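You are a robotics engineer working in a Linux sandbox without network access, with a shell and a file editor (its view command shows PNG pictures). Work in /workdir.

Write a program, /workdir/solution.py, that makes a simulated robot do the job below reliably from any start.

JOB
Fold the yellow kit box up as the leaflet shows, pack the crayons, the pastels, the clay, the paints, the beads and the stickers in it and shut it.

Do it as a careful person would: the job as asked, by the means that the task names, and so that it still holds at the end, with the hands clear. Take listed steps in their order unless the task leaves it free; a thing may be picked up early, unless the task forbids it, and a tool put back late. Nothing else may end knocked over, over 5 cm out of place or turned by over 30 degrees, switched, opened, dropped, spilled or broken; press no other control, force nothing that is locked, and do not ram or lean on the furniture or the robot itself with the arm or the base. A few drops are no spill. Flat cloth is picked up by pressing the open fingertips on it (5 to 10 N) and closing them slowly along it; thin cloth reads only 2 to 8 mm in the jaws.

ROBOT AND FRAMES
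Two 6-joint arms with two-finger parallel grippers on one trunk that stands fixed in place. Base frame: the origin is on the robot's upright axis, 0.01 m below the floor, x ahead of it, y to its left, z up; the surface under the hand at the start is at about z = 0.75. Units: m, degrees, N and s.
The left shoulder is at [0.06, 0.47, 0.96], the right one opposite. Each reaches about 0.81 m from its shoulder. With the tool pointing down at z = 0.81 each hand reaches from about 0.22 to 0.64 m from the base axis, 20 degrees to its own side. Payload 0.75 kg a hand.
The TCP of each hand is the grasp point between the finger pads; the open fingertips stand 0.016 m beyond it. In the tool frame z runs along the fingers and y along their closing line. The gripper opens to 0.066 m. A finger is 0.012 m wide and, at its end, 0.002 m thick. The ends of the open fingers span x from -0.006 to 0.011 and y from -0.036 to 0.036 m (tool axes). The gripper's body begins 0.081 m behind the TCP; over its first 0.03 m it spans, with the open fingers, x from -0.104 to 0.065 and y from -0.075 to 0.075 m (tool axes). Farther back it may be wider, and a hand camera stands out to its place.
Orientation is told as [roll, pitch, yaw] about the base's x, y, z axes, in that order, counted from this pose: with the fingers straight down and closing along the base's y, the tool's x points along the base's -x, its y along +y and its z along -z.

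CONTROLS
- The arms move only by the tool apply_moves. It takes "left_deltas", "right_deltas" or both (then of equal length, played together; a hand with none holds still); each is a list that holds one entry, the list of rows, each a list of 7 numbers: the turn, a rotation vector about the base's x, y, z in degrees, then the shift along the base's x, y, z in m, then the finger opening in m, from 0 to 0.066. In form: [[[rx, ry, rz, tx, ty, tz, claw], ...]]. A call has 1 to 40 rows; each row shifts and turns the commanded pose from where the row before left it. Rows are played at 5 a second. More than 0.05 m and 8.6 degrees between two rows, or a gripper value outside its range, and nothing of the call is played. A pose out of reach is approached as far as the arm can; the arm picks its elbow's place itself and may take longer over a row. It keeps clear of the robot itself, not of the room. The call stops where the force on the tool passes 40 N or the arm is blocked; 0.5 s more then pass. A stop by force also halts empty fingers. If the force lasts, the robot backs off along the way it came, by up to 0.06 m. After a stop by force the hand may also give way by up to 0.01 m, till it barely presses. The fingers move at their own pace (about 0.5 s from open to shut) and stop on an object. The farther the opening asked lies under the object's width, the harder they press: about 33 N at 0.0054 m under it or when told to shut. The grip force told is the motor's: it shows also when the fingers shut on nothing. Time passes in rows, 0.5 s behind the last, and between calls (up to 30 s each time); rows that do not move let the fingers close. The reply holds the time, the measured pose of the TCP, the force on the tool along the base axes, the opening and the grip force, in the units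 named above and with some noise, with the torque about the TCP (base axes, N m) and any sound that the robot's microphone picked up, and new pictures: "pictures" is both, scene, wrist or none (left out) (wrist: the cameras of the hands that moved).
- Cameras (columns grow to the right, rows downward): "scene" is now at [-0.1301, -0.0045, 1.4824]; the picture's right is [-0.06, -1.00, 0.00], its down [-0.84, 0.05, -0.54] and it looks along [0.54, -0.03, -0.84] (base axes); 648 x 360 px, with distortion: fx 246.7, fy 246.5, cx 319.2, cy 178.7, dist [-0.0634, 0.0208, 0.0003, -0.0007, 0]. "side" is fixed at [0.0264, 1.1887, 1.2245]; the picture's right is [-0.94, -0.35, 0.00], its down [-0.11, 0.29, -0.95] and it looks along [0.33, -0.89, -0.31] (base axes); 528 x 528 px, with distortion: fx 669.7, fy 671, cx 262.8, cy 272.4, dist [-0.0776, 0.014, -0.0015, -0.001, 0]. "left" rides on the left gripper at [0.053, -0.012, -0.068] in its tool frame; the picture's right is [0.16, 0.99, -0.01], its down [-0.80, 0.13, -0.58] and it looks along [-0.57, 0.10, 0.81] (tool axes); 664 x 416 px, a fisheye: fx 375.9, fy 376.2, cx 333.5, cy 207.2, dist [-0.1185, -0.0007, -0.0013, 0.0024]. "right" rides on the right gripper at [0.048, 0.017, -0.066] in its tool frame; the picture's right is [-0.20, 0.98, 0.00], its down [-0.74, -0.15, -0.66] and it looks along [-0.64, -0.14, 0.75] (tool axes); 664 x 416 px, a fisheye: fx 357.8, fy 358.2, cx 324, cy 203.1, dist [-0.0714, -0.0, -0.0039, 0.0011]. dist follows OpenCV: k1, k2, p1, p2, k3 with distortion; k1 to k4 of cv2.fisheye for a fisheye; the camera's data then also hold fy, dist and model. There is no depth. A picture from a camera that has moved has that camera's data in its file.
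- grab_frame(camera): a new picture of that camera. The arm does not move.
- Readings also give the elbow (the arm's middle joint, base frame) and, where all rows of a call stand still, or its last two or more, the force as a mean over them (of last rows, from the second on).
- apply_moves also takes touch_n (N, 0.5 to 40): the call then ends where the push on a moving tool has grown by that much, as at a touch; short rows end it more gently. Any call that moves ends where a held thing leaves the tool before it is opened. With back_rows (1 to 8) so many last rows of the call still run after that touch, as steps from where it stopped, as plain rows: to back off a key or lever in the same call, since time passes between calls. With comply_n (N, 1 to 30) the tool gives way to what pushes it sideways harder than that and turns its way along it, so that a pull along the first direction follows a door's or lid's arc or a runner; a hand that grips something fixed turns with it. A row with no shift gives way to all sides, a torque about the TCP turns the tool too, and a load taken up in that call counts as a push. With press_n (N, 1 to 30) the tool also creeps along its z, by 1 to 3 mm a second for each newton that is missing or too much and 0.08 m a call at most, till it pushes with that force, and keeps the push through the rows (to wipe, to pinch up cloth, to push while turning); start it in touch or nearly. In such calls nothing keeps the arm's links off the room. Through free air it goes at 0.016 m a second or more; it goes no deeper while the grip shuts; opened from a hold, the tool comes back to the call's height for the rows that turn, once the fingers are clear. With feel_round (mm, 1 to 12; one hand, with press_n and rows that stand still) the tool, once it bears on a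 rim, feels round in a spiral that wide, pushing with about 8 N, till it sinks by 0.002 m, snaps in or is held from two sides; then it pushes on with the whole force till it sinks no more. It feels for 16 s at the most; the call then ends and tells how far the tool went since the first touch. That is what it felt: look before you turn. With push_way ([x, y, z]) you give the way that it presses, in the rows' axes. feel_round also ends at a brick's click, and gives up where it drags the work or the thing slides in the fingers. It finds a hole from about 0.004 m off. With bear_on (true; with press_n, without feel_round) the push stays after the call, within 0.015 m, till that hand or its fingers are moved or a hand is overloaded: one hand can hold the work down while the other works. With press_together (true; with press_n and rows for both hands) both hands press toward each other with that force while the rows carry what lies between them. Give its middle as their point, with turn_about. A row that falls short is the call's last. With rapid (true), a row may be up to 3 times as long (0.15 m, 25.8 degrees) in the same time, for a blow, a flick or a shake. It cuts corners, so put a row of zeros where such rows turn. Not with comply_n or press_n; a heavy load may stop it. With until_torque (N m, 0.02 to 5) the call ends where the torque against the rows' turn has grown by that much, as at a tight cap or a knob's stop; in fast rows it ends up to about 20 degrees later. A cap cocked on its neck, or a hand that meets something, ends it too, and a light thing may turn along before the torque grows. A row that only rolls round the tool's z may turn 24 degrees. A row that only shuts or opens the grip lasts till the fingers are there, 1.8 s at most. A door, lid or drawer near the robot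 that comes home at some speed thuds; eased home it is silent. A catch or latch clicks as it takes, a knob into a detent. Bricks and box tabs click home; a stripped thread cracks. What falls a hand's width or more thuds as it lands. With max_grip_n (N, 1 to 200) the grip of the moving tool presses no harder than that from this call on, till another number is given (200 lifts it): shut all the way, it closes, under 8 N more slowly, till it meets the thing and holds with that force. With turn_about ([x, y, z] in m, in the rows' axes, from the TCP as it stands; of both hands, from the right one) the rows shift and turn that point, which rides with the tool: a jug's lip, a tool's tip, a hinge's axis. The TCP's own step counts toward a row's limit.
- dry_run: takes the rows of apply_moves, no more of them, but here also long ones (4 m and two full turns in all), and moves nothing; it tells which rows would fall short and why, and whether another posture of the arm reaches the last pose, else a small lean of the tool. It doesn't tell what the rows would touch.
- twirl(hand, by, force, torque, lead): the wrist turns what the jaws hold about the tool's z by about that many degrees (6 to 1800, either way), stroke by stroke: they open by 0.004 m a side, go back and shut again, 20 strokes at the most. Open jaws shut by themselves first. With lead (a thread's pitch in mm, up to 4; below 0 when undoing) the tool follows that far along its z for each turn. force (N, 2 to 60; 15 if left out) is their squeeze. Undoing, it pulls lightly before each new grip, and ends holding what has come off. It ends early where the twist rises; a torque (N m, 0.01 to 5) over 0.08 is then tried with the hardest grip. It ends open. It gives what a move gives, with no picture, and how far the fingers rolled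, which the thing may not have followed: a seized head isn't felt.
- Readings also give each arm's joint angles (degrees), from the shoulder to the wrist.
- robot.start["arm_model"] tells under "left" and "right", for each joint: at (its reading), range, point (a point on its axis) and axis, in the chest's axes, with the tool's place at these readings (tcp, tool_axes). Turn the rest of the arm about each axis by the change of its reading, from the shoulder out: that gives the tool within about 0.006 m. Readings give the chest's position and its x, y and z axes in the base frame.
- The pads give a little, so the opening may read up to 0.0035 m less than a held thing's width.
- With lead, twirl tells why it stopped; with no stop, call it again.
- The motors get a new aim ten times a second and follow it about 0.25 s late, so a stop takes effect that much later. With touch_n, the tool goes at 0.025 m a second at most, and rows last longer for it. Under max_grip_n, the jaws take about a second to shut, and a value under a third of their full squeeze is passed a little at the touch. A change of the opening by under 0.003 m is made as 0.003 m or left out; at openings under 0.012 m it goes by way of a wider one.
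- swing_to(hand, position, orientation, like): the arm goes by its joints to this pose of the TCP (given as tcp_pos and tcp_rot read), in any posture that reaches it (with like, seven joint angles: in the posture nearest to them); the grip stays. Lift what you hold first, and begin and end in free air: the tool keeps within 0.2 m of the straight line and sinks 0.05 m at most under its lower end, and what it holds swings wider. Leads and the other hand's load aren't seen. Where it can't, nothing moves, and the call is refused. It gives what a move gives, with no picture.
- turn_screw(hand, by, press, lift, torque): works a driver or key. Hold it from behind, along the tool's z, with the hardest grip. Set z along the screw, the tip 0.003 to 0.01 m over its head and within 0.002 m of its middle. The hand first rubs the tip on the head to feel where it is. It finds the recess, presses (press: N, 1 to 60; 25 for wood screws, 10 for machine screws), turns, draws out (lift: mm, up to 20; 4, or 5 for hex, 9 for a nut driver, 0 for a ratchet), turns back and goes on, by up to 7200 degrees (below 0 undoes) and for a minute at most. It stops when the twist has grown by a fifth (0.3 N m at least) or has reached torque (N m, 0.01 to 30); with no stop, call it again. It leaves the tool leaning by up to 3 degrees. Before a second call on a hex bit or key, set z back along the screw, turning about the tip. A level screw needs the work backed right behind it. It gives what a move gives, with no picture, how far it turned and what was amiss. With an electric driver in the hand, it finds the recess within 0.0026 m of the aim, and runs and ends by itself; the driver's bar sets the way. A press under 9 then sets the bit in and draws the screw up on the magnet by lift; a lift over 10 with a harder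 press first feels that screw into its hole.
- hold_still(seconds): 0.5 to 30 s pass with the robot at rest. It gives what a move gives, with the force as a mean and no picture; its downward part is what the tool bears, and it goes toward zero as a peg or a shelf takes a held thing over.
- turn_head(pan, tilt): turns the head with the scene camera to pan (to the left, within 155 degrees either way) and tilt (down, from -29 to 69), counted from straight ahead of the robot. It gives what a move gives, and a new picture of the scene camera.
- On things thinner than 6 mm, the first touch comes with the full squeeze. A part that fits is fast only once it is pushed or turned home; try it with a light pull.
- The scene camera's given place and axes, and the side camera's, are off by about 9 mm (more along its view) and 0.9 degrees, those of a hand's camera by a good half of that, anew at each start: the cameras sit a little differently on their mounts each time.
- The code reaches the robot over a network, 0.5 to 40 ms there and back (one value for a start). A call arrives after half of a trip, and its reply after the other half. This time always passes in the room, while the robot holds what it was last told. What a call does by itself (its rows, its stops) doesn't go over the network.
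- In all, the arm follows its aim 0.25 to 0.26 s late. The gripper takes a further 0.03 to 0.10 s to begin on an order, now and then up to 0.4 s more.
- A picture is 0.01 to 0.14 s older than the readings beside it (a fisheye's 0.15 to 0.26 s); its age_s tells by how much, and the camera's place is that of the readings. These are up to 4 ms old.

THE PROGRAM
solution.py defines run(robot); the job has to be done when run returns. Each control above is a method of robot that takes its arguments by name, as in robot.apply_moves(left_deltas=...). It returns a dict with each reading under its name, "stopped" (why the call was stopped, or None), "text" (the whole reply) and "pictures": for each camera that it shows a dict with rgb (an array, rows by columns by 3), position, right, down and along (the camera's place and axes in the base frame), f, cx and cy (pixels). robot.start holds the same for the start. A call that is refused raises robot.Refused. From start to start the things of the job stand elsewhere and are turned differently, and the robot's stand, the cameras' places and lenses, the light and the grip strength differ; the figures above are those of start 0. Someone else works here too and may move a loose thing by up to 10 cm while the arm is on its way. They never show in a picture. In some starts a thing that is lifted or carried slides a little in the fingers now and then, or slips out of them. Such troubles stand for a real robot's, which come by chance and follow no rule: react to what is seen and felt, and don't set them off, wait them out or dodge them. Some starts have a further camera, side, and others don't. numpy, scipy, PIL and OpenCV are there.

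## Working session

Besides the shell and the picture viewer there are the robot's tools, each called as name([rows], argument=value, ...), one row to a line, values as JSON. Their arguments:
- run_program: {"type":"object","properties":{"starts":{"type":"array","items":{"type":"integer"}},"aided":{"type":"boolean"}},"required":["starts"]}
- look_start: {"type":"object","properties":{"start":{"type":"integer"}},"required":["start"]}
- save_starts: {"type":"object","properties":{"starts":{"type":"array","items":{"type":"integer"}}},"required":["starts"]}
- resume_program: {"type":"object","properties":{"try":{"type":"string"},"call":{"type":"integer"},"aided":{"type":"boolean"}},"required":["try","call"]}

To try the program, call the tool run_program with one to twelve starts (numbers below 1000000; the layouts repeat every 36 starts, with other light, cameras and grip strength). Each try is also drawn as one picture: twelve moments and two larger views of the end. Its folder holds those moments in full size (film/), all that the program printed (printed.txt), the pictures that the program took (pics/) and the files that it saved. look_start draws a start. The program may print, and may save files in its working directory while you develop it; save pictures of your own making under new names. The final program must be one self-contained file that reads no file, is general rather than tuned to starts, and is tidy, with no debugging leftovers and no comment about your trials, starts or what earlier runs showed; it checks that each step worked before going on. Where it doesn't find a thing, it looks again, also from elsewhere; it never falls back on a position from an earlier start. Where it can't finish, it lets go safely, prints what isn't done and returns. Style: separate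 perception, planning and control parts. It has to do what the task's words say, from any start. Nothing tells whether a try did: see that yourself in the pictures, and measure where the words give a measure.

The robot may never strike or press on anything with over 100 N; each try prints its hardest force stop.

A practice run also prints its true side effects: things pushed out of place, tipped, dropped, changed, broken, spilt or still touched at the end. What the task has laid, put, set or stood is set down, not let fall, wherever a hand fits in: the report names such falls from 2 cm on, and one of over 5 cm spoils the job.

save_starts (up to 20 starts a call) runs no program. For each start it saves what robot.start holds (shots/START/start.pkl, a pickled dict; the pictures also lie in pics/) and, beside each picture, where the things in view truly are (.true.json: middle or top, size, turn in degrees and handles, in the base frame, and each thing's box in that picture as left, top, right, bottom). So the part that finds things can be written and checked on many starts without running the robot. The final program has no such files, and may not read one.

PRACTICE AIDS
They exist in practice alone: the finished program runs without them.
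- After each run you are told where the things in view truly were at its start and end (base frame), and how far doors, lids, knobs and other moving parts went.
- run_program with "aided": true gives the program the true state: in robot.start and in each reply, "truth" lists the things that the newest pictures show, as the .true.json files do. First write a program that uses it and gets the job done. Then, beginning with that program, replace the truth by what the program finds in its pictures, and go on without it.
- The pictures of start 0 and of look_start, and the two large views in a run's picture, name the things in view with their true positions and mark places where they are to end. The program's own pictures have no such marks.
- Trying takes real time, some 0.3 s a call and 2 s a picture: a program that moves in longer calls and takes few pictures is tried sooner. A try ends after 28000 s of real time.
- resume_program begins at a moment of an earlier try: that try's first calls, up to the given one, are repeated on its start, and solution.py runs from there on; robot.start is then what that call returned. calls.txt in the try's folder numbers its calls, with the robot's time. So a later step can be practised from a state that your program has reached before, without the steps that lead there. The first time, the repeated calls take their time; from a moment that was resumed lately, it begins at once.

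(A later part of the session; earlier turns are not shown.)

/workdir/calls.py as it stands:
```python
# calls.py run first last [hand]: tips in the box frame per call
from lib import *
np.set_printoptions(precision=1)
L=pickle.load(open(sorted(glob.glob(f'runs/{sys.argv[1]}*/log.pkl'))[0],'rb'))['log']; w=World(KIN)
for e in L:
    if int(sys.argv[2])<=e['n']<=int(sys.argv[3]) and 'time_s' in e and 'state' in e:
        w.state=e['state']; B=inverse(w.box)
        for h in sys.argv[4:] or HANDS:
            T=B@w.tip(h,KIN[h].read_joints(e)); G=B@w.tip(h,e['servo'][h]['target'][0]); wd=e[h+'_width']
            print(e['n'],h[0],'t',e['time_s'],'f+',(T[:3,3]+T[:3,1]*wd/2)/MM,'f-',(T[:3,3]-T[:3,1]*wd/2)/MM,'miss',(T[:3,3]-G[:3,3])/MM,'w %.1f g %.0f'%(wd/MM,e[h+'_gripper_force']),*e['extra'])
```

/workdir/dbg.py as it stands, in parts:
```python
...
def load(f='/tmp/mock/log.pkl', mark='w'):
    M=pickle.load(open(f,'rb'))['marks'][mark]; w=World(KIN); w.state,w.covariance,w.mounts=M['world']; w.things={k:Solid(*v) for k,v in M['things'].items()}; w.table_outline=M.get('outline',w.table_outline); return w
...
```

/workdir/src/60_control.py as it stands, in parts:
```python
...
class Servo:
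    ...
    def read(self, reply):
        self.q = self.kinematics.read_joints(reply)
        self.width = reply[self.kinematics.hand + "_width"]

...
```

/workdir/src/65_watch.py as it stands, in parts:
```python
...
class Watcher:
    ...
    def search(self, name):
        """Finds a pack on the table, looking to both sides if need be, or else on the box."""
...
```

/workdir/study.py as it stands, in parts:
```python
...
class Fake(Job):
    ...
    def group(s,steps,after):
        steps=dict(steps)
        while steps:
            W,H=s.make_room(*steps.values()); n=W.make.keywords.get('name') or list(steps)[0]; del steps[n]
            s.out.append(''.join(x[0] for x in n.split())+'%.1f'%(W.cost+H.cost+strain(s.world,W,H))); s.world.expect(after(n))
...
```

```bash
cd /workdir && cat src/60_control.py src/65_watch.py
```

```text
# ======================================================================================
# Control
# ======================================================================================
Row = namedtuple("Row", "q width load heading", defaults=(None,))


class Servo:
    """Leads one soft arm's command by its sag and its friction, so that the joints arrive where they should."""

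    def __init__(self, kinematics, reply):
        self.kinematics = kinematics
        self.read(reply)
        self.target = Row(self.q, OPEN, NO_LOAD)
        self.lean, self.bias = np.zeros(6), np.zeros(6)
        self.command = kinematics.forward(self.aim(self.q) + START_LEAD)

    def read(self, reply):
        self.q = self.kinematics.read_joints(reply)
        self.width = reply[self.kinematics.hand + "_width"]

    def aim(self, q):
        load = self.kinematics.gravity_load(q)
        return q - SAG_PER_LOAD * load + self.lean * (FRICTION + FRICTION_PER_LOAD * np.abs(load)) + self.bias

    def loaded(self, row):
        return row.q + self.kinematics.deflection(row.q, row.load)

    def advance(self, row):
        """The robot's row of seven numbers that leads on to this target."""
        loaded = self.loaded(row)
        if row.heading is None:
            change = (loaded - self.loaded(self.target)) / (0.04 * DEG) + (loaded - row.q) / (0.5 * DEG)
        else:
            change = 0.25 * np.sign(self.kinematics.solve(pose(MM * row.heading) @ self.kinematics.forward(row.q), row.q) - row.q)
        self.lean = np.clip(self.lean + change, -1, 1)
        self.bias *= np.exp(-np.abs(row.q - self.target.q)[:5].max() / (40 * DEG))
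        command = self.kinematics.forward(self.aim(loaded))
        turn = rotation_vector(command[:3, :3] @ self.command[:3, :3].T) / DEG
        deltas = np.r_[turn, command[:3, 3] - self.command[:3, 3], row.width]
        self.target, self.command = row, command
        return deltas

    def push(self):
        """The force with which the fingertips push, from how far the joints lag behind their aims."""
        compliance = np.stack([self.kinematics.deflection(self.q, axis) for axis in np.eye(6)[:3]], 1)
        return np.linalg.lstsq(compliance, self.loaded(self.target) - self.q, rcond=None)[0]

    def correct(self):
        """Learns from where the joints came to rest in free air."""
        error = self.target.q - self.q
        off = np.abs(error) > DEG * np.array([0.08, 0.08, 0.12, 0.2, 0.2, 0.5])
        self.bias += np.clip(error, -DEG, DEG) * off * np.where(error * self.lean > 0, 0.8, 0.3)
        self.lean = np.sign(error) * off

    def recover(self):
        """After a stop the robot has put its command back to where the arm stands."""
        self.target = Row(self.q, self.target.width, NO_LOAD)
        self.lean, self.bias = np.zeros(6), np.zeros(6)
        self.command = self.kinematics.forward(self.aim(self.q))


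class Arms:
    """Moves the fingertips of both hands along true paths and takes pictures."""

    def __init__(self, robot, world):
        self.robot, self.world = robot, world
        self.servos = {hand: Servo(world.kinematics[hand], robot.start) for hand in HANDS}
        self.offsets, self.clicks = dict.fromkeys(HANDS, 0 * Z), 0

    def tip(self, hand):
        return self.world.tip(hand, self.servos[hand].q)

    def target(self, hand):
        return self.world.tip(hand, self.servos[hand].target.q)

    def miss(self, hand):
        return self.tip(hand)[:3, 3] - self.target(hand)[:3, 3]

    def lower_finger(self, hand):
        tip, width = self.tip(hand), self.servos[hand].width
        return tip[:3, 3] - np.sign(tip[2, 1]) * tip[:3, 1] * width / 2

    def views(self, reply):
        joints = {hand: servo.q for hand, servo in self.servos.items()}
        widths = {hand: servo.width for hand, servo in self.servos.items()}
        return [View(camera, picture, joints, widths, self.world.casts.get(camera, 1))
                for camera, picture in reply["pictures"].items() if camera != "side"]

    def look(self, *cameras):
        return [view for camera in cameras for view in self.views(self.robot.grab_frame(camera=camera))]

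    def note(self, reply):
        """Takes in the readings of a reply; raises if the robot stopped."""
        self.clicks += reply["text"].count("click")
        for servo in self.servos.values():
            servo.read(reply)
            if reply["stopped"]:
                servo.recover()
        if reply["stopped"]:
            raise (Slip if "left the tool" in reply["stopped"] else Failure)(reply["stopped"])
        return reply

    def wait(self, seconds):
        self.note(self.robot.hold_still(seconds=seconds))

    def play(self, rows, rest=0, carrying=False, **options):
        """Plays equally long lists of rows, one for each hand that moves. A slip ends them only if `carrying`."""
        rows = {hand: part + part[-1:] * rest for hand, part in rows.items()}
        deltas = np.array([[self.servos[hand].advance(row) for row in part] for hand, part in rows.items()])
        size = np.maximum(np.linalg.norm(deltas[..., :3], axis=2) / 8.5, np.linalg.norm(deltas[..., 3:6], axis=2) / 0.049)
        pieces = np.maximum(np.ceil(size.max(0)), 1).astype(int)
        deltas[..., :6] /= pieces[None, :, None]
        deltas = np.round(np.repeat(deltas, pieces, 1), 9)
        both = {hand: rows.get(hand, [servo.target] * len(pieces)) for hand, servo in self.servos.items()}
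        for first in range(0, deltas.shape[1], 40):
            lists = {hand + "_deltas": [part[first:first + 40].tolist()] for hand, part in zip(rows, deltas)}
            try:
                self.note(self.robot.apply_moves(**lists, **options))
            except Slip as stop:
                if carrying:
                    raise
                played = first + int(re.findall(r"row (\d+)", f"{stop} row 40")[0])
                done = min(np.searchsorted(np.cumsum(pieces), played), len(pieces) - 1)
                return self.play({hand: part[done:] for hand, part in both.items()}, carrying=len(pieces) == 1, **options)

    def move(self, paths, rest=0, **options):
        """Follows straight lines through waypoints; the hands reach their n-th waypoints together."""
        rows = {hand: [self.servos[hand].target] for hand in paths}
        for leg in zip(*([shifted(goal, self.offsets[hand]) for goal in path] for hand, path in paths.items())):
            starts = [self.world.tip(hand, rows[hand][-1].q) for hand in paths]
            count = 1
            for start, goal in zip(starts, leg):
                distance, angle = separation(start, goal.tip)
                count = max(count, int(np.ceil(max(distance / goal.pace, angle / min(7 * DEG, 8 * goal.pace)) - 0.2)))
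            for hand, start, goal in zip(paths, starts, leg):
                before = rows[hand][-1]
                for share in np.arange(1, count + 1) / count:
                    q = self.world.joints_for(hand, blend(start, goal.tip, share), rows[hand][-1].q)
                    if q[2] < KINK + DEG or np.any(q < JOINT_RANGE[0]) or np.any(q > JOINT_RANGE[1]):
                        raise Failure(f"the {hand} hand cannot reach its way")
                    rows[hand].append(Row(q, before.width + share * (goal.width - before.width),
                                          before.load + share * (goal.load - before.load), goal.heading))
        self.play({hand: part[1:] for hand, part in rows.items()}, rest, **options)

    def land(self, goals):
        """Lets the hands sink under their waypoints' loads till they bear; later moves keep to the height found."""
        self.offsets.update({hand: self.offsets[hand] * [1, 1, 0] + LANDING * Z for hand in goals})
        for _ in range(8):
            if not goals:
                return
            self.move({hand: [goal] for hand, goal in goals.items()}, rest=1)
            for hand in goals:
                self.offsets[hand] = self.offsets[hand] + self.miss(hand) * Z
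            goals = {hand: goal for hand, goal in goals.items() if abs(self.miss(hand)[2]) > 0.5 * MM}

    def swing(self, goals, rest=0, carrying=False):
        """Moves by the joints through free air; `goals` holds joint angles and an opening for a hand."""
        self.offsets.update(dict.fromkeys(goals, 0 * Z))
        before = {hand: self.servos[hand].target[:2] for hand in HANDS}
        rows = {hand: [] for hand in HANDS}
        for station in Room(self.world).route(before, goals):
            count = 0
            for hand in HANDS:
                tips = [self.world.tip(hand, q) for q in np.linspace(before[hand][0], station[hand][0], 9)]
                distance, angle = 8 * np.max([separation(a, b) for a, b in zip(tips, tips[1:])], 0)
                count = max(count, int(np.ceil(max(distance / 0.042, angle / (8 * DEG), 1e-3))))
            for hand in HANDS:
                rows[hand] += [Row(q, station[hand][1], NO_LOAD)
                               for q in np.linspace(before[hand][0], station[hand][0], count + 1)[1:]]
            before = station
        self.play({hand: rows[hand] for hand in goals}, rest, carrying)

    def station(self, hand, waypoint):
        return self.world.joints_for(hand, waypoint.tip), waypoint.width

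    def first_stations(self, *plans):
        return {plan.hand: self.station(plan.hand, plan.stroke["approach"][0]) for plan in plans}

    def back_off(self):
        """After a stop: both hands let go and rise, the higher one first."""
        room = Room(self.world)
        for hand in sorted(HANDS, key=lambda hand: -self.tip(hand)[2, 3]):
            servo = self.servos[hand]
            rows = [Row(q, min(servo.width + 0.016, OPEN), NO_LOAD)
                    for q in np.linspace(servo.q, room.lifted(hand, servo.q, 0.07, 0), 8)]
            with suppress(Failure):
                self.play({hand: rows[:1] * 2 + rows}, max_grip_n=200)

    def settle(self, *hands, within=1.5 * MM):
        """Works off what is left of the hands' errors in free air."""
        for _ in range(4):
            off = [hand for hand in hands if np.linalg.norm(self.miss(hand)) > within]
            if not off:
                return
            for hand in off:
                self.servos[hand].correct()
            self.play({hand: [self.servos[hand].target] for hand in off}, rest=1)


# ======================================================================================
# Control: looking
# ======================================================================================
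CALIBRATION_VIEWS = 7
PLATE_POINTS = np.array(list(itertools.product(np.linspace(0, 0.16, 8), np.linspace(-0.35, 0.35, 20), [0.83])))


class Watcher:
    """Takes the cameras to where they see what is needed and keeps the world up to date."""

    def __init__(self, arms):
        self.arms, self.world, self.robot = arms, arms.world, arms.robot
        self.packed = set()
        self.cameras = {view.camera: View(view.camera, view.lens, view.joints, {view.camera: AJAR}) for view in arms.look(*HANDS)}

    def go(self, stations, rest=0):
        try:
            self.arms.swing(stations, rest)
        except Failure:
            self.arms.back_off()
            self.arms.swing(stations, rest)

    def overview(self, pan=0):
        self.go(PARKING)
        return self.arms.views(self.robot.turn_head(pan=pan, tilt=52))[0]

    def note_things(self, view):
        """Updates the things around the box; tells which packs were seen."""
        seen = find_packs(view, self.world, [name for name in PACKS if name not in self.packed])
        self.world.things.update(seen)
        return seen

    def look_from(self, *plans):
        self.go(self.arms.first_stations(*plans), rest=3)
        return self.arms.look(*(plan.hand for plan in plans))

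    def survey(self, expected=None, before=None, busy=None):
        """Finds the box anew, first from the head and then with the hands, of which one may be busy.

        `expected` holds the degrees to which creases have gone; where that is in doubt, `before` holds their former angles.
        """
        world, expected = self.world, {name: angle * DEG for name, angle in (expected or {}).items()}
        changes = {name: angle - before[name] for name, angle in expected.items() if before}
        world.expect(expected)
        state, scene = world.state.copy(), self.arms.look("scene")[0] if busy else self.overview()
        locate_box(world, changes, scene)
        self.note_things(scene)
        plans = plan_survey(world, self.cameras, changes, {busy: self.arms.servos[busy].q} if busy else {})
        views = self.look_from(*plans) if plans else []
        world.state = state
        R.say('agreeing', locate_box(world, changes, scene, *views))
        return views

    def inspect(self, name, near):
        """A pack as the hands' cameras show it near a place, or None."""
        world, best, pack = self.world, -1, near
        for plan in itertools.islice(plan_views(world, near.pose[:3, 3]), 3):
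            self.go({other(plan.hand): PARKING[other(plan.hand)]})
            view, = self.look_from(plan)
            found = find_pack_near(view, world, name, near)
            best, pack = max((best, pack), (plainness(view, world, name, found), found), key=lambda entry: entry[0])
            if best > 0.62:
                break
        return pack

    def search(self, name):
        """Finds a pack on the table, looking to both sides if need be, or else on the box."""
        for pan in (0, 30, -30):
            if name in self.note_things(self.overview(pan)):
                return self.inspect(name, self.world.things[name]) or self.note_things(self.overview(pan)).get(name)
            for view in self.survey() if pan == 0 else ():
                pack = find_pack_near(view, self.world, name)
                if pack:
                    return self.inspect(name, pack)
        return None

    def recheck(self, name, laid):
        """Finds a pack that has been laid down. One that shows nowhere is too like the card, and lies as it was laid."""
        return self.inspect(name, laid) or self.search(name) or laid

    def calibration_postures(self, hand):
        """Postures as unlike each other as can be, from all of which the hand sees the flat blank."""
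        targets = {"left": (-0.08, 0.03), "right": (0.05, 0.22)}[hand]
        choices = dict(target=[y * Y for y in targets], distance=(0.22, 0.3), lean=(10, 25, 40),
                       bearing=range(-120, 121, 40), spin=range(-150, 151, 60))
        tips = np.array([plan.stroke["approach"][0].tip for plan in Options(self.world, hand, viewing, choices, margin=0.04).plans()
                         if plan.cost < 1.8])
        options = self.world.joints_for(hand, tips[(tips @ self.world.mounts[hand])[:, 2, 2] < -0.65])
        chosen = [options[0]]
        while len(chosen) < CALIBRATION_VIEWS:
            chosen.append(options[np.argmax(cdist(options, chosen, "seuclidean", V=options.var(0)).min(1))])
        return sorted(chosen, key=lambda q: q[5])

    def calibrate(self):
        """Finds the flat box and, by it, the errors of the arms and the cameras.

        The grey base plate gives the head camera's colour cast, and the table that of the others.
        """
        world = self.world
        for view in self.arms.views(self.robot.start):
            if view.camera in HANDS:
                given = inverse(world.kinematics[view.camera].read_tcp(self.robot.start)) @ view.given_pose
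                world.mounts[view.camera] = fit_mount(view, given)
        world.casts["scene"] = typical_colour([self.overview()], PLATE_POINTS)
        for pan in (0, 25, -25):
            scene = self.overview(pan)
            score, x, y, yaw = search_blank(scene, scene.given_pose)
            if score > 0.5:
                break
        else:
            raise Failure("the flat box is not to be seen")
        world.state[world.slots["box"]] = 0, 0, yaw, x, y, TABLE_GUESS
        self.note_room(scene)
        table = transform(world.box, (EDGE_POINTS + 0.05 * EDGE_OUTWARDS)[BLANK_RIM])
        table, views = table[sample(scene.mask("table"), scene.project(scene.given_pose, table)) > 0.9], [scene]
        for hand in HANDS:
            taken = []
            for q in self.calibration_postures(hand):
                self.go({**PARKING, hand: (q, OPEN)}, rest=3)
                taken += self.arms.look(hand)
            world.casts[hand] = typical_colour(taken, table) / typical_colour([scene], table)
            views += [view.balanced(world.casts[hand]) for view in taken]
        guesses = [align_to_blank(view, inverse(world.box) @ world.eye(view)) for view in views]
        agreeing = world.refine(views, match_outline, (4, 4, 4, 8, 5, 3, 3), guesses)
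        R.say('agreeing', agreeing)
        self.note_room(scene)

    def note_room(self, view):
        world, eye = self.world, self.world.eye(view)
        world.table_outline, leaflet = find_table(view, eye, world.table), find_leaflet(view, eye, world.table)
        if leaflet:
            world.things["leaflet"] = leaflet
        self.note_things(view)
```

```bash
cd /workdir && ls runs/073_start65 | head; ls runs/073_start65/film | head -20; ls runs/073_start65/pics | head -40; sed -n 725,750p runs/073_start65/calls.txt | cut -c1-250; python3 calls.py 073_start65 733 747 left
```

```text
calls.txt
film
film.png
log.pkl
pics
printed.txt
say.txt
solution.py
00_0s.png
01_66s.png
02_173s.png
03_297s.png
04_468s.png
05_922s.png
06_1137s.png
07_1559s.png
08_1702s.png
09_1818s.png
10_2017s.png
11_2060s.png
771_right.json
771_right.png
772_left.json
772_left.png
773_right.json
773_right.png
775_scene.json
775_scene.png
777_left.json
777_left.png
778_right.json
778_right.png
784_right.json
784_right.png
787_right.json
787_right.png
789_scene.json
789_scene.png
791_left.json
791_left.png
796_left.json
796_left.png
799_left.json
799_left.png
808_scene.json
808_scene.png
810_left.json
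810_left.png
811_right.json
811_right.png
818_right.json
818_right.png
821_right.json
821_right.png
823_scene.json
823_scene.png
825_left.json
825_left.png
830_left.json
830_left.png
725 1612.0 s grab_frame
726 1618.5 s hold_still
727 1619.3 s apply_moves
728 1619.3 s grab_frame
729 1621.0 s apply_moves
730 1621.0 s grab_frame
731 1626.0 s apply_moves
732 1626.0 s grab_frame
733 1631.8 s apply_moves
734 1632.7 s apply_moves
735 1636.4 s apply_moves
736 1642.3 s apply_moves
737 1642.3 s grab_frame
738 1645.6 s apply_moves
739 1647.6 s apply_moves
740 1647.7 s grab_frame
741 1649.2 s apply_moves
742 1651.7 s apply_moves
743 1653.2 s apply_moves
744 1654.1 s apply_moves
745 1655.5 s apply_moves
746 1658.6 s apply_moves
747 1661.1 s apply_moves
748 1666.3 s apply_moves
749 1667.4 s turn_head
750 1673.9 s apply_moves
733 l t 1631.8 f+ [  0.6 -58.1 202. ] f- [  0.7  -7.3 207.3] miss [ 0.6 -0.5 -2.6] w 51.1 g 0
734 l t 1632.7 f+ [ -0.7 -57.3 177. ] f- [ -0.7  -6.4 182.4] miss [-0.7  0.3  0.5] w 51.1 g 0
735 l t 1636.4 f+ [  0.5 -70.8 153. ] f- [  1.1 -24.  167.5] miss [ 0.8 21.3 45.7] w 49.0 g 9
736 l t 1642.3 f+ [ -17.9 -103.1   66.6] f- [-19.  -76.4  89.7] miss [-18.5 -20.8   8.4] w 35.3 g 33
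738 l t 1645.6 f+ [-22.5 -96.   75.3] f- [-23.7 -77.4  97.6] miss [-23.1 -23.8  16.8] w 29.1 g 2 stopped in row 12 (left hand): the held thing left the tool; the commanded pose is now the measured one
739 l t 1647.6 f+ [ -21.6 -104.3   62.4] f- [-23.3 -80.   83. ] miss [-22.5 -29.3   3. ] w 31.9 g 11
741 l t 1649.2 f+ [ -15.1 -104.1   57.1] f- [-16.5 -80.9  75.7] miss [-15.8 -23.2  -3.3] w 29.8 g 5
742 l t 1651.7 f+ [  -0.2 -109.6   82.9] f- [ -0.5 -61.5  70.8] miss [-0.4 -2.4 -3.2] w 49.6 g 0
743 l t 1653.2 f+ [  -3.8 -106.8   81.6] f- [ -3.9 -60.2  69.9] miss [-3.8  1.  14.3] w 48.1 g 0
744 l t 1654.1 f+ [  -0.7 -103.2   79.6] f- [ -1.  -55.9  68.3] miss [-0.8  5.  12.5] w 48.6 g 0
745 l t 1655.5 f+ [  6.  -98.4  71.5] f- [  6.  -50.   59.8] miss [ 6.  10.3  4.2] w 49.8 g 0 stopped in row 2 (left hand): the force on the tool passed its limit at 88 N (the readings are from after the stop); the commanded pose is now the measured one
746 l t 1658.6 f+ [   3.3 -108.5  151. ] f- [  3.  -44.7 136.3] miss [-2.8 -2.4  8. ] w 65.5 g 0
747 l t 1661.1 f+ [   3.1 -108.3  152.4] f- [  2.7 -44.5 137.7] miss [-3.1 -2.2  9.4] w 65.5 g 0
```

```bash
cd /workdir && cat src/devwrap.py src/e7.py src/e20.py build.py calls.py
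```

```text
import pickle, time, base64, traceback
np.set_printoptions(precision=1, suppress=True, linewidth=200)
class Recorder:
    """dev only: logs every call and checkpoints"""
    def __init__(s, robot, n0=0):
        s.r = robot; s.start = robot.start; s.Refused = robot.Refused; s.n = n0; s.log = []; s.marks = {}; s.ctx = None; s.truth = robot.start.get('truth'); s.lines = []
        s.rec('start', {}, robot.start)
    def rec(s, name, kw, res):
        e = {k: v for k, v in res.items() if k not in ('pictures', 'text')}
        e['pictures'] = {c: {k: v for k, v in p.items() if k != 'rgb'} for c, p in res.get('pictures', {}).items()}
        e['extra'] = [l for l in res['text'].split('\n') if not l.startswith(('left', 'right', 'chest', 'head', 'time', 'taken', 'stops so far'))]
        e.update(n=s.n, call=name, kw=kw)
        if e['extra']: s.say('!', ' '.join(e['extra']).replace('the force on the tool passed its limit', 'FORCE').split('the hardest at')[-1][:70])
        if s.ctx:
            a = s.ctx; e['state'] = a.world.state.copy(); e['mounts'] = dict(a.world.mounts); e['things'] = {k: tuple(v) for k, v in a.world.things.items()}
            e['servo'] = {h: dict(q=v.q, w=v.width, target=tuple(v.target), lean=v.lean.copy(), bias=v.bias.copy(), command=v.command) for h, v in a.servos.items()}
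        if res.get('truth'): s.truth = res['truth']
        if 'time_s' in res: s.last = res
        s.log.append(e)
    def say(s, *a): s.lines.append(f'[{s.n}] ' + ' '.join(map(str, a)))
    def __getattr__(s, name):
        def f(**kw):
            res = getattr(s.r, name)(**kw); s.n += 1; s.rec(name, kw, res); return res
        return f
    def mark(s, name, extra=None):
        a = s.ctx
        s.marks[name] = pickle.loads(pickle.dumps(dict(n=s.n, extra=extra, world=(a.world.state, a.world.covariance, a.world.mounts), things={k: tuple(v) for k, v in a.world.things.items()}, offset=s.__dict__.get('offset'), outline=a.world.table_outline, casts=a.world.casts,
            servo={h: dict(q=v.q, width=v.width, target=tuple(v.target), lean=v.lean, bias=v.bias, command=v.command) for h, v in a.servos.items()})))
        s.say('== mark', name, 't', s.last['time_s'] if 'last' in s.__dict__ else '')
    def save(s):
        pickle.dump(dict(log=s.log, marks=s.marks), open('log.pkl', 'wb')); open('say.txt', 'w').write('\n'.join(s.lines) + '\n')
def restore(robot, M):
    rec = Recorder(robot, M.get('n', 0)); w = World({h: Kinematics(h) for h in HANDS})
    if 'world' in M: w.state, w.covariance, w.mounts = M['world']
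    w.things = {k: Solid(*v) for k, v in M.get('things', {}).items()}; rec.offset = M.get('offset'); w.table_outline = M.get('outline', w.table_outline); w.casts = M.get('casts', {})
    if 'servo' in M:
        a = Arms.__new__(Arms); a.robot, a.world, a.servos, a.offsets, a.clicks = rec, w, {}, dict.fromkeys(HANDS, 0 * Z), 0
        for h, d in M['servo'].items():
            v = Servo.__new__(Servo); v.__dict__.update(d, kinematics=w.kinematics[h], target=Row(*d['target'])); a.servos[h] = v
    else: a = Arms(rec, w)
    rec.ctx = a
    global R; R = rec
    return a
def tell(tag, *hands):
    a = R.ctx; B = inverse(a.world.box)
    for h in hands:
        R.say(tag, h[0], 'at', transform(B, a.tip(h)[:3, 3]) / MM, 'miss', B[:3, :3] @ a.miss(h) / MM, 'push', B[:3, :3] @ a.servos[h].push(), 'F', np.round(B[:3, :3] @ R.last[h + '_wrist_force']).astype(int), 'w %.0f' % (a.servos[h].width / MM))
def short(n): return ''.join(x[0] for x in n.replace('yellow kit box ', '').split())
def snap(tag, *cams):
    for c in cams: R.grab_frame(camera=c)
    if R.truth:
        b = [t for t in R.truth if t['name'] == 'yellow kit box']
        R.say(tag, 'TRUE', *['tilt %s' % t['tilt'] for t in b if t['tilt']], ' '.join(sorted('%s=%.1f' % (short(t['name']), t['now']) for t in R.truth if abs(t.get('now', 0)) > .5 and not (short(t['name']) in ('fw', 'iw', 'wt', 'lfe', 'rfe', 'ls', 'rs') and R.ctx.world.angles['lid flap'] > 1))))
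def run(robot):
    global SAVED
    if robot.start.get('time_s', 1) == 0 and 'MOCK' not in globals(): SAVED = base64.b64encode(pickle.dumps({}))
    a = restore(robot, pickle.loads(base64.b64decode(SAVED)))
    try: experiment(a, a.world)
    except Exception as e: R.say('Traceback', *['%s:%d' % (f.name, f.lineno) for f in traceback.extract_tb(e.__traceback__)[-6:]], repr(e)[:150])
    finally: R.save()
def tool(w, p, pointing, closing, off=0):
    z = unit(pointing); y = unit(np.array(closing) - z * (z @ closing))
    return w.box @ pose(np.array(p) * MM - y * off, np.stack([np.cross(y, z), y, z], 1))
def lean(d, a): return -Z * np.cos(a * DEG) - unit(d) * np.sin(a * DEG)
def now(n): return ([x['now'] for x in R.truth if x['name'].endswith(n)] + [np.nan])[0]
def spy(job, pics=()):
    play, begin = job.play, job.begin
    def wrapped(phase, W=None, *more, **kw):
        if not W: return
        r = play(phase, W, *more, **kw)
        if phase in pics and phase in W.stroke: tell(phase, W.hand); snap(phase, W.hand)
        return r
    def begun(*plans):
        R.say('plan', plans[0].make.func.__name__[:9], *['%s %.2f %s' % (p.hand[0], p.cost, [v for k, v in p.make.keywords.items() if k not in ('motion', 'bend', 'press', 'pack')]) for p in plans]); return begin(*plans)
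    def surveyed(expected=None, before=None, busy=None, survey=job.watcher.survey):
        n = len(R.log); s0 = job.world.state.copy(); views = survey(expected, before, busy); R.log[-1]['survey'] = (s0, expected, before, busy, list(job.world.locked)); check(n, expected); return views
    def inspected(name, near, inspect=job.watcher.inspect):
        p = inspect(name, near); T = [t for t in R.truth or () if t['name'] == name]; w = R.ctx.world
        R.log[-1]['inspect'] = (name, tuple(near), p and tuple(p))
        if p and T and 'MOCK' not in globals():
            c = transform(R.offset, T[0]['centre'])
            R.say('pack', name, 'err', (p.pose[:3, 3] - c) / MM, 'turn %.0f' % ((np.arctan2(p.pose[1, 0], p.pose[0, 0]) / DEG - T[0].get('turn', T[0].get('yaw', 0)) + 45) % 90 - 45), 'w %.0f' % (p.size[1] / MM), 'in box', transform(inverse(w.box), c) / MM)
        else: R.say('pack', name, bool(p), bool(T))
        return p
    job.play, job.begin, job.watcher.survey, job.watcher.inspect = wrapped, begun, surveyed, inspected
    return job
SYNC = False
def check(n, expected):
    w = R.ctx.world; T = list({t['name']: t for e in R.log[n:] if e['pictures'] for t in e.get('truth', ())}.values())
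    if 'MOCK' in globals() or not T: return R.say('seen', *['%s=%.0f' % (short(k), w.angles[k] / DEG) for k in expected or ()])
    A = {t['name'][15:]: t['now'] * DEG for t in T if 'now' in t}
    B = R.offset @ true_pose(T, {**w.angles, **A}); D = inverse(B) @ w.box
    R.say('seen err %.1f %.1f %.1f' % (D[0, 3] / MM, D[1, 3] / MM, D[1, 0] / DEG), *['%s=%.0f/%.0f' % (short(k), w.angles[k] / DEG, A.get(k, np.nan) / DEG) for k in HINGES if k in (expected or ()) or abs(A.get(k, w.angles[k]) - w.angles[k]) > 6 * DEG])
    R.log[-1]['true'] = (B, A, expected)
    if SYNC: w.expect(A); w.state[w.slots['box'][2:5]] = np.arctan2(B[1, 0], B[0, 0]), B[0, 3], B[1, 3]
def true_pose(T, angles):
    F = panel_frames(angles); A = []; B = []
    for t in T:
        n = t['name'].replace('yellow kit box ', '')
        if n == 'yellow kit box': A.append((0, 0)); B.append(t['centre'][:2])
        if n in HINGES: A.append(transform(F[n], PANELS[n].pivot)[:2]); B.append(t['pivot'][:2])
    A = np.array(A); B = np.array(B); a = A - A.mean(0); b = B - B.mean(0)
    M = pose(axes=rotation(Z * np.arctan2((a[:, 0] * b[:, 1] - a[:, 1] * b[:, 0]).sum(), (a * b).sum()))); M[:2, 3] = B.mean(0) - M[:2, :2] @ A.mean(0)
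    return M
def calibrated(a):
    Watcher(a).calibrate(); w = a.world; R.offset = w.box @ inverse(pose(w.table * Z) @ true_pose(R.start['truth'], {})); R.mark('cal')
    T = {t['name']: t for t in R.start['truth']}
    R.say('table %.4f' % w.table, 'leaflet' in w.things, *[(transform(inverse(R.offset), w.things[n].pose[:3, 3]) - T[n]['centre'])[:2] / MM if n in w.things and n in T else n for n in PACKS])
def experiment(a, w):
    j = spy(Job(a), SPY)
    parts = dict(cal=lambda: calibrated(a), **{t: partial(j.fold_box, [g]) for t, g in zip(['s', 'e', 'f1', 'f2', 'b', 'w'], FOLDING)}, p=j.pack_box, l=j.shut_box)
    done = pickle.loads(base64.b64decode(SAVED)).get('name')
    if done in ('f2', 'b', 'w', 'p'): w.locked = list(LOCK_FRONT.outcome); w.expect({k: v * DEG for k, v in LOCK_FRONT.outcome.items()})
    if done == 'p': j.watcher.packed = set(PACKS); j.watcher.survey()
    for tag in list(parts)[list(parts).index(done) + 1 if done else 0:]:
        parts[tag]()
        if tag != 'cal': R.mark(tag)
        if tag == UNTIL: break
SPY = ()
UNTIL = ''
def experiment(a, w):
    j = spy(Job(a), SPY)
    parts = dict(cal=lambda: calibrated(a), **{t: partial(j.fold_box, [g]) for t, g in zip(['s', 'e', 'f1', 'f2', 'b', 'w'], FOLDING)}, p=j.pack_box, l=j.shut_box)
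    done = pickle.loads(base64.b64decode(SAVED)).get('name')
    if done in ('f2', 'b', 'w', 'p'): w.locked = list(LOCK_FRONT.outcome); w.expect({k: v * DEG for k, v in LOCK_FRONT.outcome.items()})
    if done == 'p': j.watcher.packed = set(PACKS); j.watcher.survey()
    for tag in list(parts)[list(parts).index(done) + 1 if done else 0:]:
        parts[tag]()
        if tag != 'cal': R.mark(tag)
        if tag == UNTIL: break
SPY = ('stand', 'ease', 'hold')
UNTIL = ''
import sys,glob,pickle,base64
# build.py exp.py [calN | run mark]
def mark_at(f,name):
    P=pickle.load(open(f,'rb'))
    if name in P['marks']: return dict(P['marks'][name],name=name)
    n=int(name); k,M=[(k,m) for k,m in P['marks'].items() if m['n']<=n][-1]; L={e['n']:e for e in P['log']}
    e=[L[j] for j in sorted(L) if j<=n and 'time_s' in L[j]][-1]; S=L[n]['servo'] if L[n] is not e else {h:dict(v,q=L[n+1]['servo'][h]['q'],w=L[n+1]['servo'][h]['w']) for h,v in e['servo'].items()}
    return dict(M,name=k,n=n,world=(L[n+1]['state'],*M['world'][1:]),things=L[n+1].get('things',M['things']),servo={h:dict(v,width=v['w']) for h,v in S.items()})
src=''.join(open(f).read() for f in sorted(glob.glob('src/[0-9]*.py')))
if len(sys.argv)>1:
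    M={}
    if len(sys.argv)==3: M=dict(world=pickle.load(open(sys.argv[2]+'.pkl','rb')))
    if len(sys.argv)==4:
        f=glob.glob(f'runs/{sys.argv[2]}*/log.pkl')[0]; M=mark_at(f,sys.argv[3]); print('resume',f.split('/')[1],'call',M['n'])
    i=sys.argv[2][3:] if len(sys.argv)==3 else f.split('/')[1].split('start')[1] if len(sys.argv)==4 else ''
    if M.get('offset') is None and glob.glob(f'off{i}.pkl'): M['offset']=pickle.load(open(f'off{i}.pkl','rb'))
    if len(sys.argv)==4 and not M.get('casts'): M['casts']=pickle.load(open('casts.pkl','rb')).get(int(i),{})
    src+='\n\nSAVED=%r\n'%base64.b64encode(pickle.dumps(M)).decode()+open('src/devwrap.py').read()+open('src/'+sys.argv[1]).read()
compile(src,'s','exec'); open('solution.py','w').write(src.rstrip()+'\n')
# calls.py run first last [hand]: tips in the box frame per call
from lib import *
np.set_printoptions(precision=1)
L=pickle.load(open(sorted(glob.glob(f'runs/{sys.argv[1]}*/log.pkl'))[0],'rb'))['log']; w=World(KIN)
for e in L:
    if int(sys.argv[2])<=e['n']<=int(sys.argv[3]) and 'time_s' in e and 'state' in e:
        w.state=e['state']; B=inverse(w.box)
        for h in sys.argv[4:] or HANDS:
            T=B@w.tip(h,KIN[h].read_joints(e)); G=B@w.tip(h,e['servo'][h]['target'][0]); wd=e[h+'_width']
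            print(e['n'],h[0],'t',e['time_s'],'f+',(T[:3,3]+T[:3,1]*wd/2)/MM,'f-',(T[:3,3]-T[:3,1]*wd/2)/MM,'miss',(T[:3,3]-G[:3,3])/MM,'w %.1f g %.0f'%(wd/MM,e[h+'_gripper_force']),*e['extra'])
```

```bash
cd /workdir && cat > stops.py <<'E'
import glob,pickle,sys,re,numpy as np
for f in sorted(glob.glob('runs/%s/log.pkl'%sys.argv[1])):
    L=pickle.load(open(f,'rb'))['log']
    say=open(f.replace('log.pkl','say.txt')).read().split('\n')
    for i,e in enumerate(L):
        t=' '.join(e['extra'])
        m=re.search(r'limit at (\d+) N',t)
        if m and int(m.group(1))>=int(sys.argv[2]):
            h='left' if '(left' in t else 'right'
            plan=[s for s in say if ' plan ' in s and int(s[1:s.index(']')])<e['n']][-1]
            p=[x for x in L[:i] if 'time_s' in x][-1]
            d=e['kw'].get(h+'_deltas')
            print(f.split('/')[1],e['n'],h,m.group(1),t[:18],plan[:22],'before',np.round(p[h+'_wrist_force']),'after',np.round(e[h+'_wrist_force']),'q',np.round(e[h+'_joint angles']),'rows',d and len(d[0]),d and np.round(np.abs(np.array(d[0]))[:,3:6].max(0)*1000))
E
python3 stops.py '0[67][0-9]_*' 46 | cut -c1-250
```

```text
060_start9 489 right 54 stops so far: 2, t [485] plan dragging r  before [ -6. -10.  37.] after [-0.  1. 10.] q [ 66.  41.   0.  75.   6.  64. -28.] rows 2 [0. 2. 9.]
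060_start9 499 right 50 stops so far: 3, t [496] plan dragging r  before [-3. -6. 33.] after [-4. -7.  0.] q [ 65.  43.   0.  72.   6.  66. -30.] rows 2 [ 0.  4. 11.]
060_start9 509 right 49 stops so far: 4, t [506] plan dragging r  before [-1. -2. 33.] after [-2. -4.  2.] q [ 64.  44.   0.  71.   7.  66. -30.] rows 2 [ 2.  3. 10.]
060_start9 554 left 51 stops so far: 6, t [551] plan dragging l  before [-7. 11. 35.] after [-1.  1.  4.] q [ 55.  25.   0. 106.  10.  48. -35.] rows 2 [1. 2. 7.]
060_start9 574 left 52 stops so far: 8, t [571] plan dragging l  before [-7.  9. 32.] after [-2.  2.  5.] q [ 56.  26.   0. 105.   5.  46. -31.] rows 2 [0. 3. 7.]
060_start9 589 left 46 stops so far: 9, t [581] plan lid_swing r before [-8.  9. 27.] after [-0.  0. -0.] q [ 64.  24.   0. 121. -66.  35. 127.] rows 2 [ 7.  6. 12.]
060_start9 610 left 46 stops so far: 11,  [607] plan dragging l  before [-6.  8. 29.] after [-3.  3.  6.] q [ 55.  31.   0.  96.   4.  50. -30.] rows 2 [1. 3. 8.]
061_start0 192 left 50 stopped in row 5 ( [181] plan front_loc l before [-12.   8.  23.] after [-2.  1.  3.] q [42. 43.  0. 71.  4. 64. 28.] rows 8 [2. 3. 7.]
061_start11 188 left 50 stopped in row 5 ( [176] plan front_loc l before [-13.   9.  28.] after [ 0. -1.  4.] q [46. 38.  0. 83.  0. 59. 23.] rows 8 [2. 4. 6.]
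062_start2 397 left 47 stopped in row 3 ( [394] plan handling l  before [ 2. -2.  3.] after [-2. -0.  8.] q [  6.  17.   0. 134.   2.  51.  92.] rows 3 [ 0.  0. 11.]
066_start22 255 right 50 stopped in row 2 ( [252] plan ear_foldi r before [ -8. -17.  30.] after [-3. -4.  3.] q [ 62.  39.   0.  93.  41.  22. 116.] rows 2 [ 0.  7. 12.]
069_start22 272 right 83 stopped in row 2 ( [268] plan ear_foldi r before [-8. -4. 29.] after [ 0. -0.  2.] q [ 64.  44.   0.  88.  35.  23. -50.] rows 2 [ 4.  9. 10.]
070_start32 701 right 51 stopped in row 14  [692] plan lid_swing r before [4. 2. 4.] after [-1. -1. -0.] q [44. 33.  0. 80. 50. 46. 14.] rows 14 [ 2. 12. 22.]
070_start63 716 right 47 stopped in row 11  [706] plan lid_swing r before [1. 1. 4.] after [2. 1. 3.] q [44. 36.  0. 70. 40. 61. 10.] rows 14 [ 5. 12. 22.]
070_start63 732 right 50 stopped in row 12  [723] plan lid_swing r before [2. 2. 4.] after [-3. -3.  3.] q [46. 37.  0. 69. 39. 47. 11.] rows 14 [ 5. 12. 22.]
070_start63 750 right 52 stopped in row 12  [739] plan lid_swing r before [-5. -2.  2.] after [-2. -3.  3.] q [50. 41.  0. 63. 38. 49. 14.] rows 14 [ 6. 12. 29.]
070_start63 768 right 54 stopped in row 14  [757] plan lid_swing r before [-0.  1.  4.] after [-0. -1.  3.] q [54. 41.  0. 65. 40. 34. 13.] rows 14 [ 5. 12. 33.]
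070_start63 799 right 53 stopped in row 11  [789] plan lid_swing r before [1. 1. 3.] after [-2. -2.  1.] q [43. 39.  0. 64. 38. 67.  7.] rows 14 [ 6. 11. 19.]
070_start93 839 right 60 stopped in row 12  [830] plan lid_swing r before [-3. -3.  5.] after [-3. -2.  2.] q [44. 35.  0. 72. 46. 44. 20.] rows 12 [ 3. 12. 32.]
070_start93 858 right 52 stopped in row 12  [846] plan lid_swing r before [-2. -2.  5.] after [-2.  0.  3.] q [52. 39.  0. 70. 28. 18. 38.] rows 12 [ 2. 12. 23.]
070_start93 888 right 58 stopped in row 11  [876] plan lid_swing r before [-4. -3.  6.] after [-4. -4.  3.] q [44. 37.  0. 65. 39. 57. 17.] rows 12 [ 4. 11. 24.]
072_start65 761 right 55 stopped in row 11  [749] plan lid_swing r before [1. 1. 0.] after [-2. -1.  0.] q [33. 21.  0. 92. 36. 47. 21.] rows 13 [ 1. 11. 23.]
072_start65 780 right 61 stopped in row 11  [768] plan lid_swing r before [-4. -1.  0.] after [-5. -3. -0.] q [34. 26.  0. 86. 38. 48. 20.] rows 13 [ 1. 11. 25.]
072_start65 799 right 53 stopped in row 11  [787] plan lid_swing r before [0. 1. 1.] after [-6. -4.  0.] q [35. 30.  0. 80. 42. 49. 17.] rows 13 [ 2. 11. 16.]
073_start65 745 left 88 stopped in row 2 ( [719] plan backing r 0 before [-8. 13. 21.] after [  5. -14.  -4.] q [ 66.  57.   0.  50. -36.  65.  56.] rows 2 [ 3.  4. 12.]
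```

```bash
cd /workdir && cat src/20_arm.py | sed -n 1,109p
```

```text
# ======================================================================================
# Model of the arms
# ======================================================================================
OPEN = 0.066
TOOL_DOWN = np.diag([-1.0, 1.0, -1.0])
TIP = pose((0.0027, 0, 0.016))  # middle of the fingertips in the tool frame
UPPER_ARM = np.array([0.05955, 0, 0.3])
KINK = np.arctan2(UPPER_ARM[0], UPPER_ARM[2])
FOREARM = 0.3
WRIST_TO_TCP = 0.1997
JOINT_RANGE = DEG * np.array([[-175, -104, 2, -175, -105, -175], [175, 70, 178, 175, 126, 175]])
JOINT_STIFFNESS = np.array([43.0, 265, 227, 78, 37, 10.4])  # N m / rad
SAG_PER_LOAD = DEG * np.array([0, 2.57, 1.70, 3.59, 3.22, 0])
FRICTION = DEG * np.array([0.06, -0.06, 0.11, 0.15, 0.17, 0.18])
FRICTION_PER_LOAD = DEG * np.array([0, 2.01, 0.79, 1.72, 1.07, 0])
START_LEAD = DEG * np.array([0, 0.22, 0.05, 0, 0, 0])
BASE_PLATE = Solid(pose((-0.015, 0, 0.8)), np.array([0.4, 1.2, 0.07]))


class Kinematics:
    """The nominal chain of one arm, as its readings have it."""

    def __init__(self, hand):
        self.hand = hand
        self.mirror = -1 if hand == "left" else 1
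        self.shoulder = np.array([0.06, -0.47 * self.mirror, 0.96])

    def chain(self, q):
        """The TCP's pose, and a point and the direction of each joint's axis."""
        frames = [rotation(Z * q[0])]
        for axis, angle in zip((Y, Y, Z, Y, Z), q[1:]):
            frames.append(frames[-1] @ rotation(axis * angle))
        elbow = self.shoulder + frames[1] @ UPPER_ARM
        wrist = elbow + frames[2][:, 2] * FOREARM
        points = np.array([self.shoulder, self.shoulder, elbow, wrist, wrist, wrist])
        axes = np.array([frame[:, column] for frame, column in zip(frames, (2, 1, 1, 2, 1, 2))])
        return pose(wrist + frames[5][:, 2] * WRIST_TO_TCP, frames[5]), points, axes

    def forward(self, q):
        return self.chain(q)[0]

    def solve(self, tcp, near=None):
        """Joint angles for one or many TCP poses; out of reach, the arm points straight at the pose."""
        x, y, z = (tcp[..., :3, 3] - tcp[..., :3, 2] * WRIST_TO_TCP - self.shoulder).T
        upper = np.linalg.norm(UPPER_ARM)
        cosine = np.clip((x * x + y * y + z * z - upper ** 2 - FOREARM ** 2) / (2 * upper * FOREARM), -1, 1)
        bend, waist = np.arccos(cosine), np.arctan2(y, x)
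        lift = np.arctan2(np.hypot(x, y), z) - KINK - np.arctan2(FOREARM * np.sin(bend), upper + FOREARM * cosine)
        level = (tcp[..., 0, :3] + 1j * tcp[..., 1, :3]).T * np.exp(-1j * waist)
        upright = (tcp[..., 2, :3].T + 1j * level.real) * np.exp(-1j * (lift + bend + KINK))
        q = np.array([waist, lift, bend + KINK, np.arctan2(level[2].imag, upright[2].imag),
                      np.arccos(np.clip(upright[2].real, -1, 1)), np.arctan2(upright[1].real, -upright[0].real)]).T
        if near is None:
            return q
        flipped = q * [1, 1, 1, 1, -1, 1] + [0, 0, 0, np.pi, 0, np.pi]
        return min((near + wrap(option - near) for option in (q, flipped)), key=lambda o: np.abs(o - near).sum())

    def elbows(self, joints):
        return self.shoulder + Rotation.from_euler("ZY", joints[:, :2]).apply(UPPER_ARM)

    def read_tcp(self, reply):
        axes = Rotation.from_euler("xyz", reply[self.hand + "_tcp_rot"], degrees=True).as_matrix()
        return pose(reply[self.hand + "_tcp_pos"], axes @ TOOL_DOWN)

    def read_joints(self, reply):
        """The joint readings, sharpened by the finer reading of the TCP."""
        signs = [self.mirror, 1, 1, self.mirror, 1, self.mirror]
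        coarse = DEG * np.array(reply[self.hand + "_joint angles"])[[0, 1, 3, 4, 5, 6]] * signs
        return self.solve(self.read_tcp(reply), coarse)

    def gravity_load(self, q):
        """The arm's own weight on each joint, as a lever in metres."""
        tcp, points, axes = self.chain(q)
        hand = 0.0784 * tcp[:3, 2] - 0.0026 * tcp[:3, 0]
        forearm = hand + points[3] - points[2]
        upper = points[2] - points[1]
        whole = forearm + 0.783 * upper - 0.111 * cross(axes[1], upper)
        levers = np.array([whole, whole, forearm, hand, hand, hand])
        return axes[:, 1] * levers[:, 0] - axes[:, 0] * levers[:, 1]

    def deflection(self, q, load):
        """How far the joints' aims must lead for the hand to exert a force and a torque at its tip."""
        tcp, points, axes = self.chain(q)
        return np.c_[cross(axes, (tcp @ TIP)[:3, 3] - points), axes] @ load / JOINT_STIFFNESS


def finger_section(height, width):
    """Corners of the finger on the tool's +y side at a height above its tip."""
    near, far = 0.00764 + 0.204 * height, -0.00218 - 0.356 * height
    inner, outer = width / 2 + 0.0974 * height, width / 2 + 0.00174 + 0.427 * min(height, 0.058)
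    return np.array([[x, y, 0.016 - height] for x, y in ((near, outer), (near, inner), (far, inner), (far, outer))])


FINGER = MM * np.array([(2.4, 2, 12, 5), (1.6, 4.5, 2, 8), (6, 8, -12, 8), (-5, 8, -12, 8), (9, 12, -27, 10),
                        (-11, 12, -27, 10), (12, 16, -44, 13), (-15, 16, -44, 13)])
FINGER_SPHERES = 2 * len(FINGER)
BODY = MM * np.array([(x, y, -80, 19) for x in (-11, 13) for y in (-60, -30, 0, 30, 60)]
                     + [(-5, 0, -112, 36), (-5, 0, -152, 36), (0, 0, -200, 45), (-50, 0, -120, 20), (-82, 0, -108, 29)])
FINGER_EDGES = np.concatenate([finger_section(height, 0) - TIP[:3, 3] for height in np.arange(0, 0.06, MM)])


def hand_spheres(widths, mount):
    """For each opening, spheres around the fingers, the gripper's body and its camera, in the tool frame."""
    shut = np.r_[FINGER, FINGER * [1, -1, 1, 1], BODY, [[*(mount[:3, 3] - 0.008 * mount[:3, 2]), 0.017]]]
    spheres = np.tile(shut, (len(widths), 1, 1))
    spheres[:, :FINGER_SPHERES, 1] += np.outer(widths, np.repeat([0.5, -0.5], len(FINGER)))
    return spheres
```

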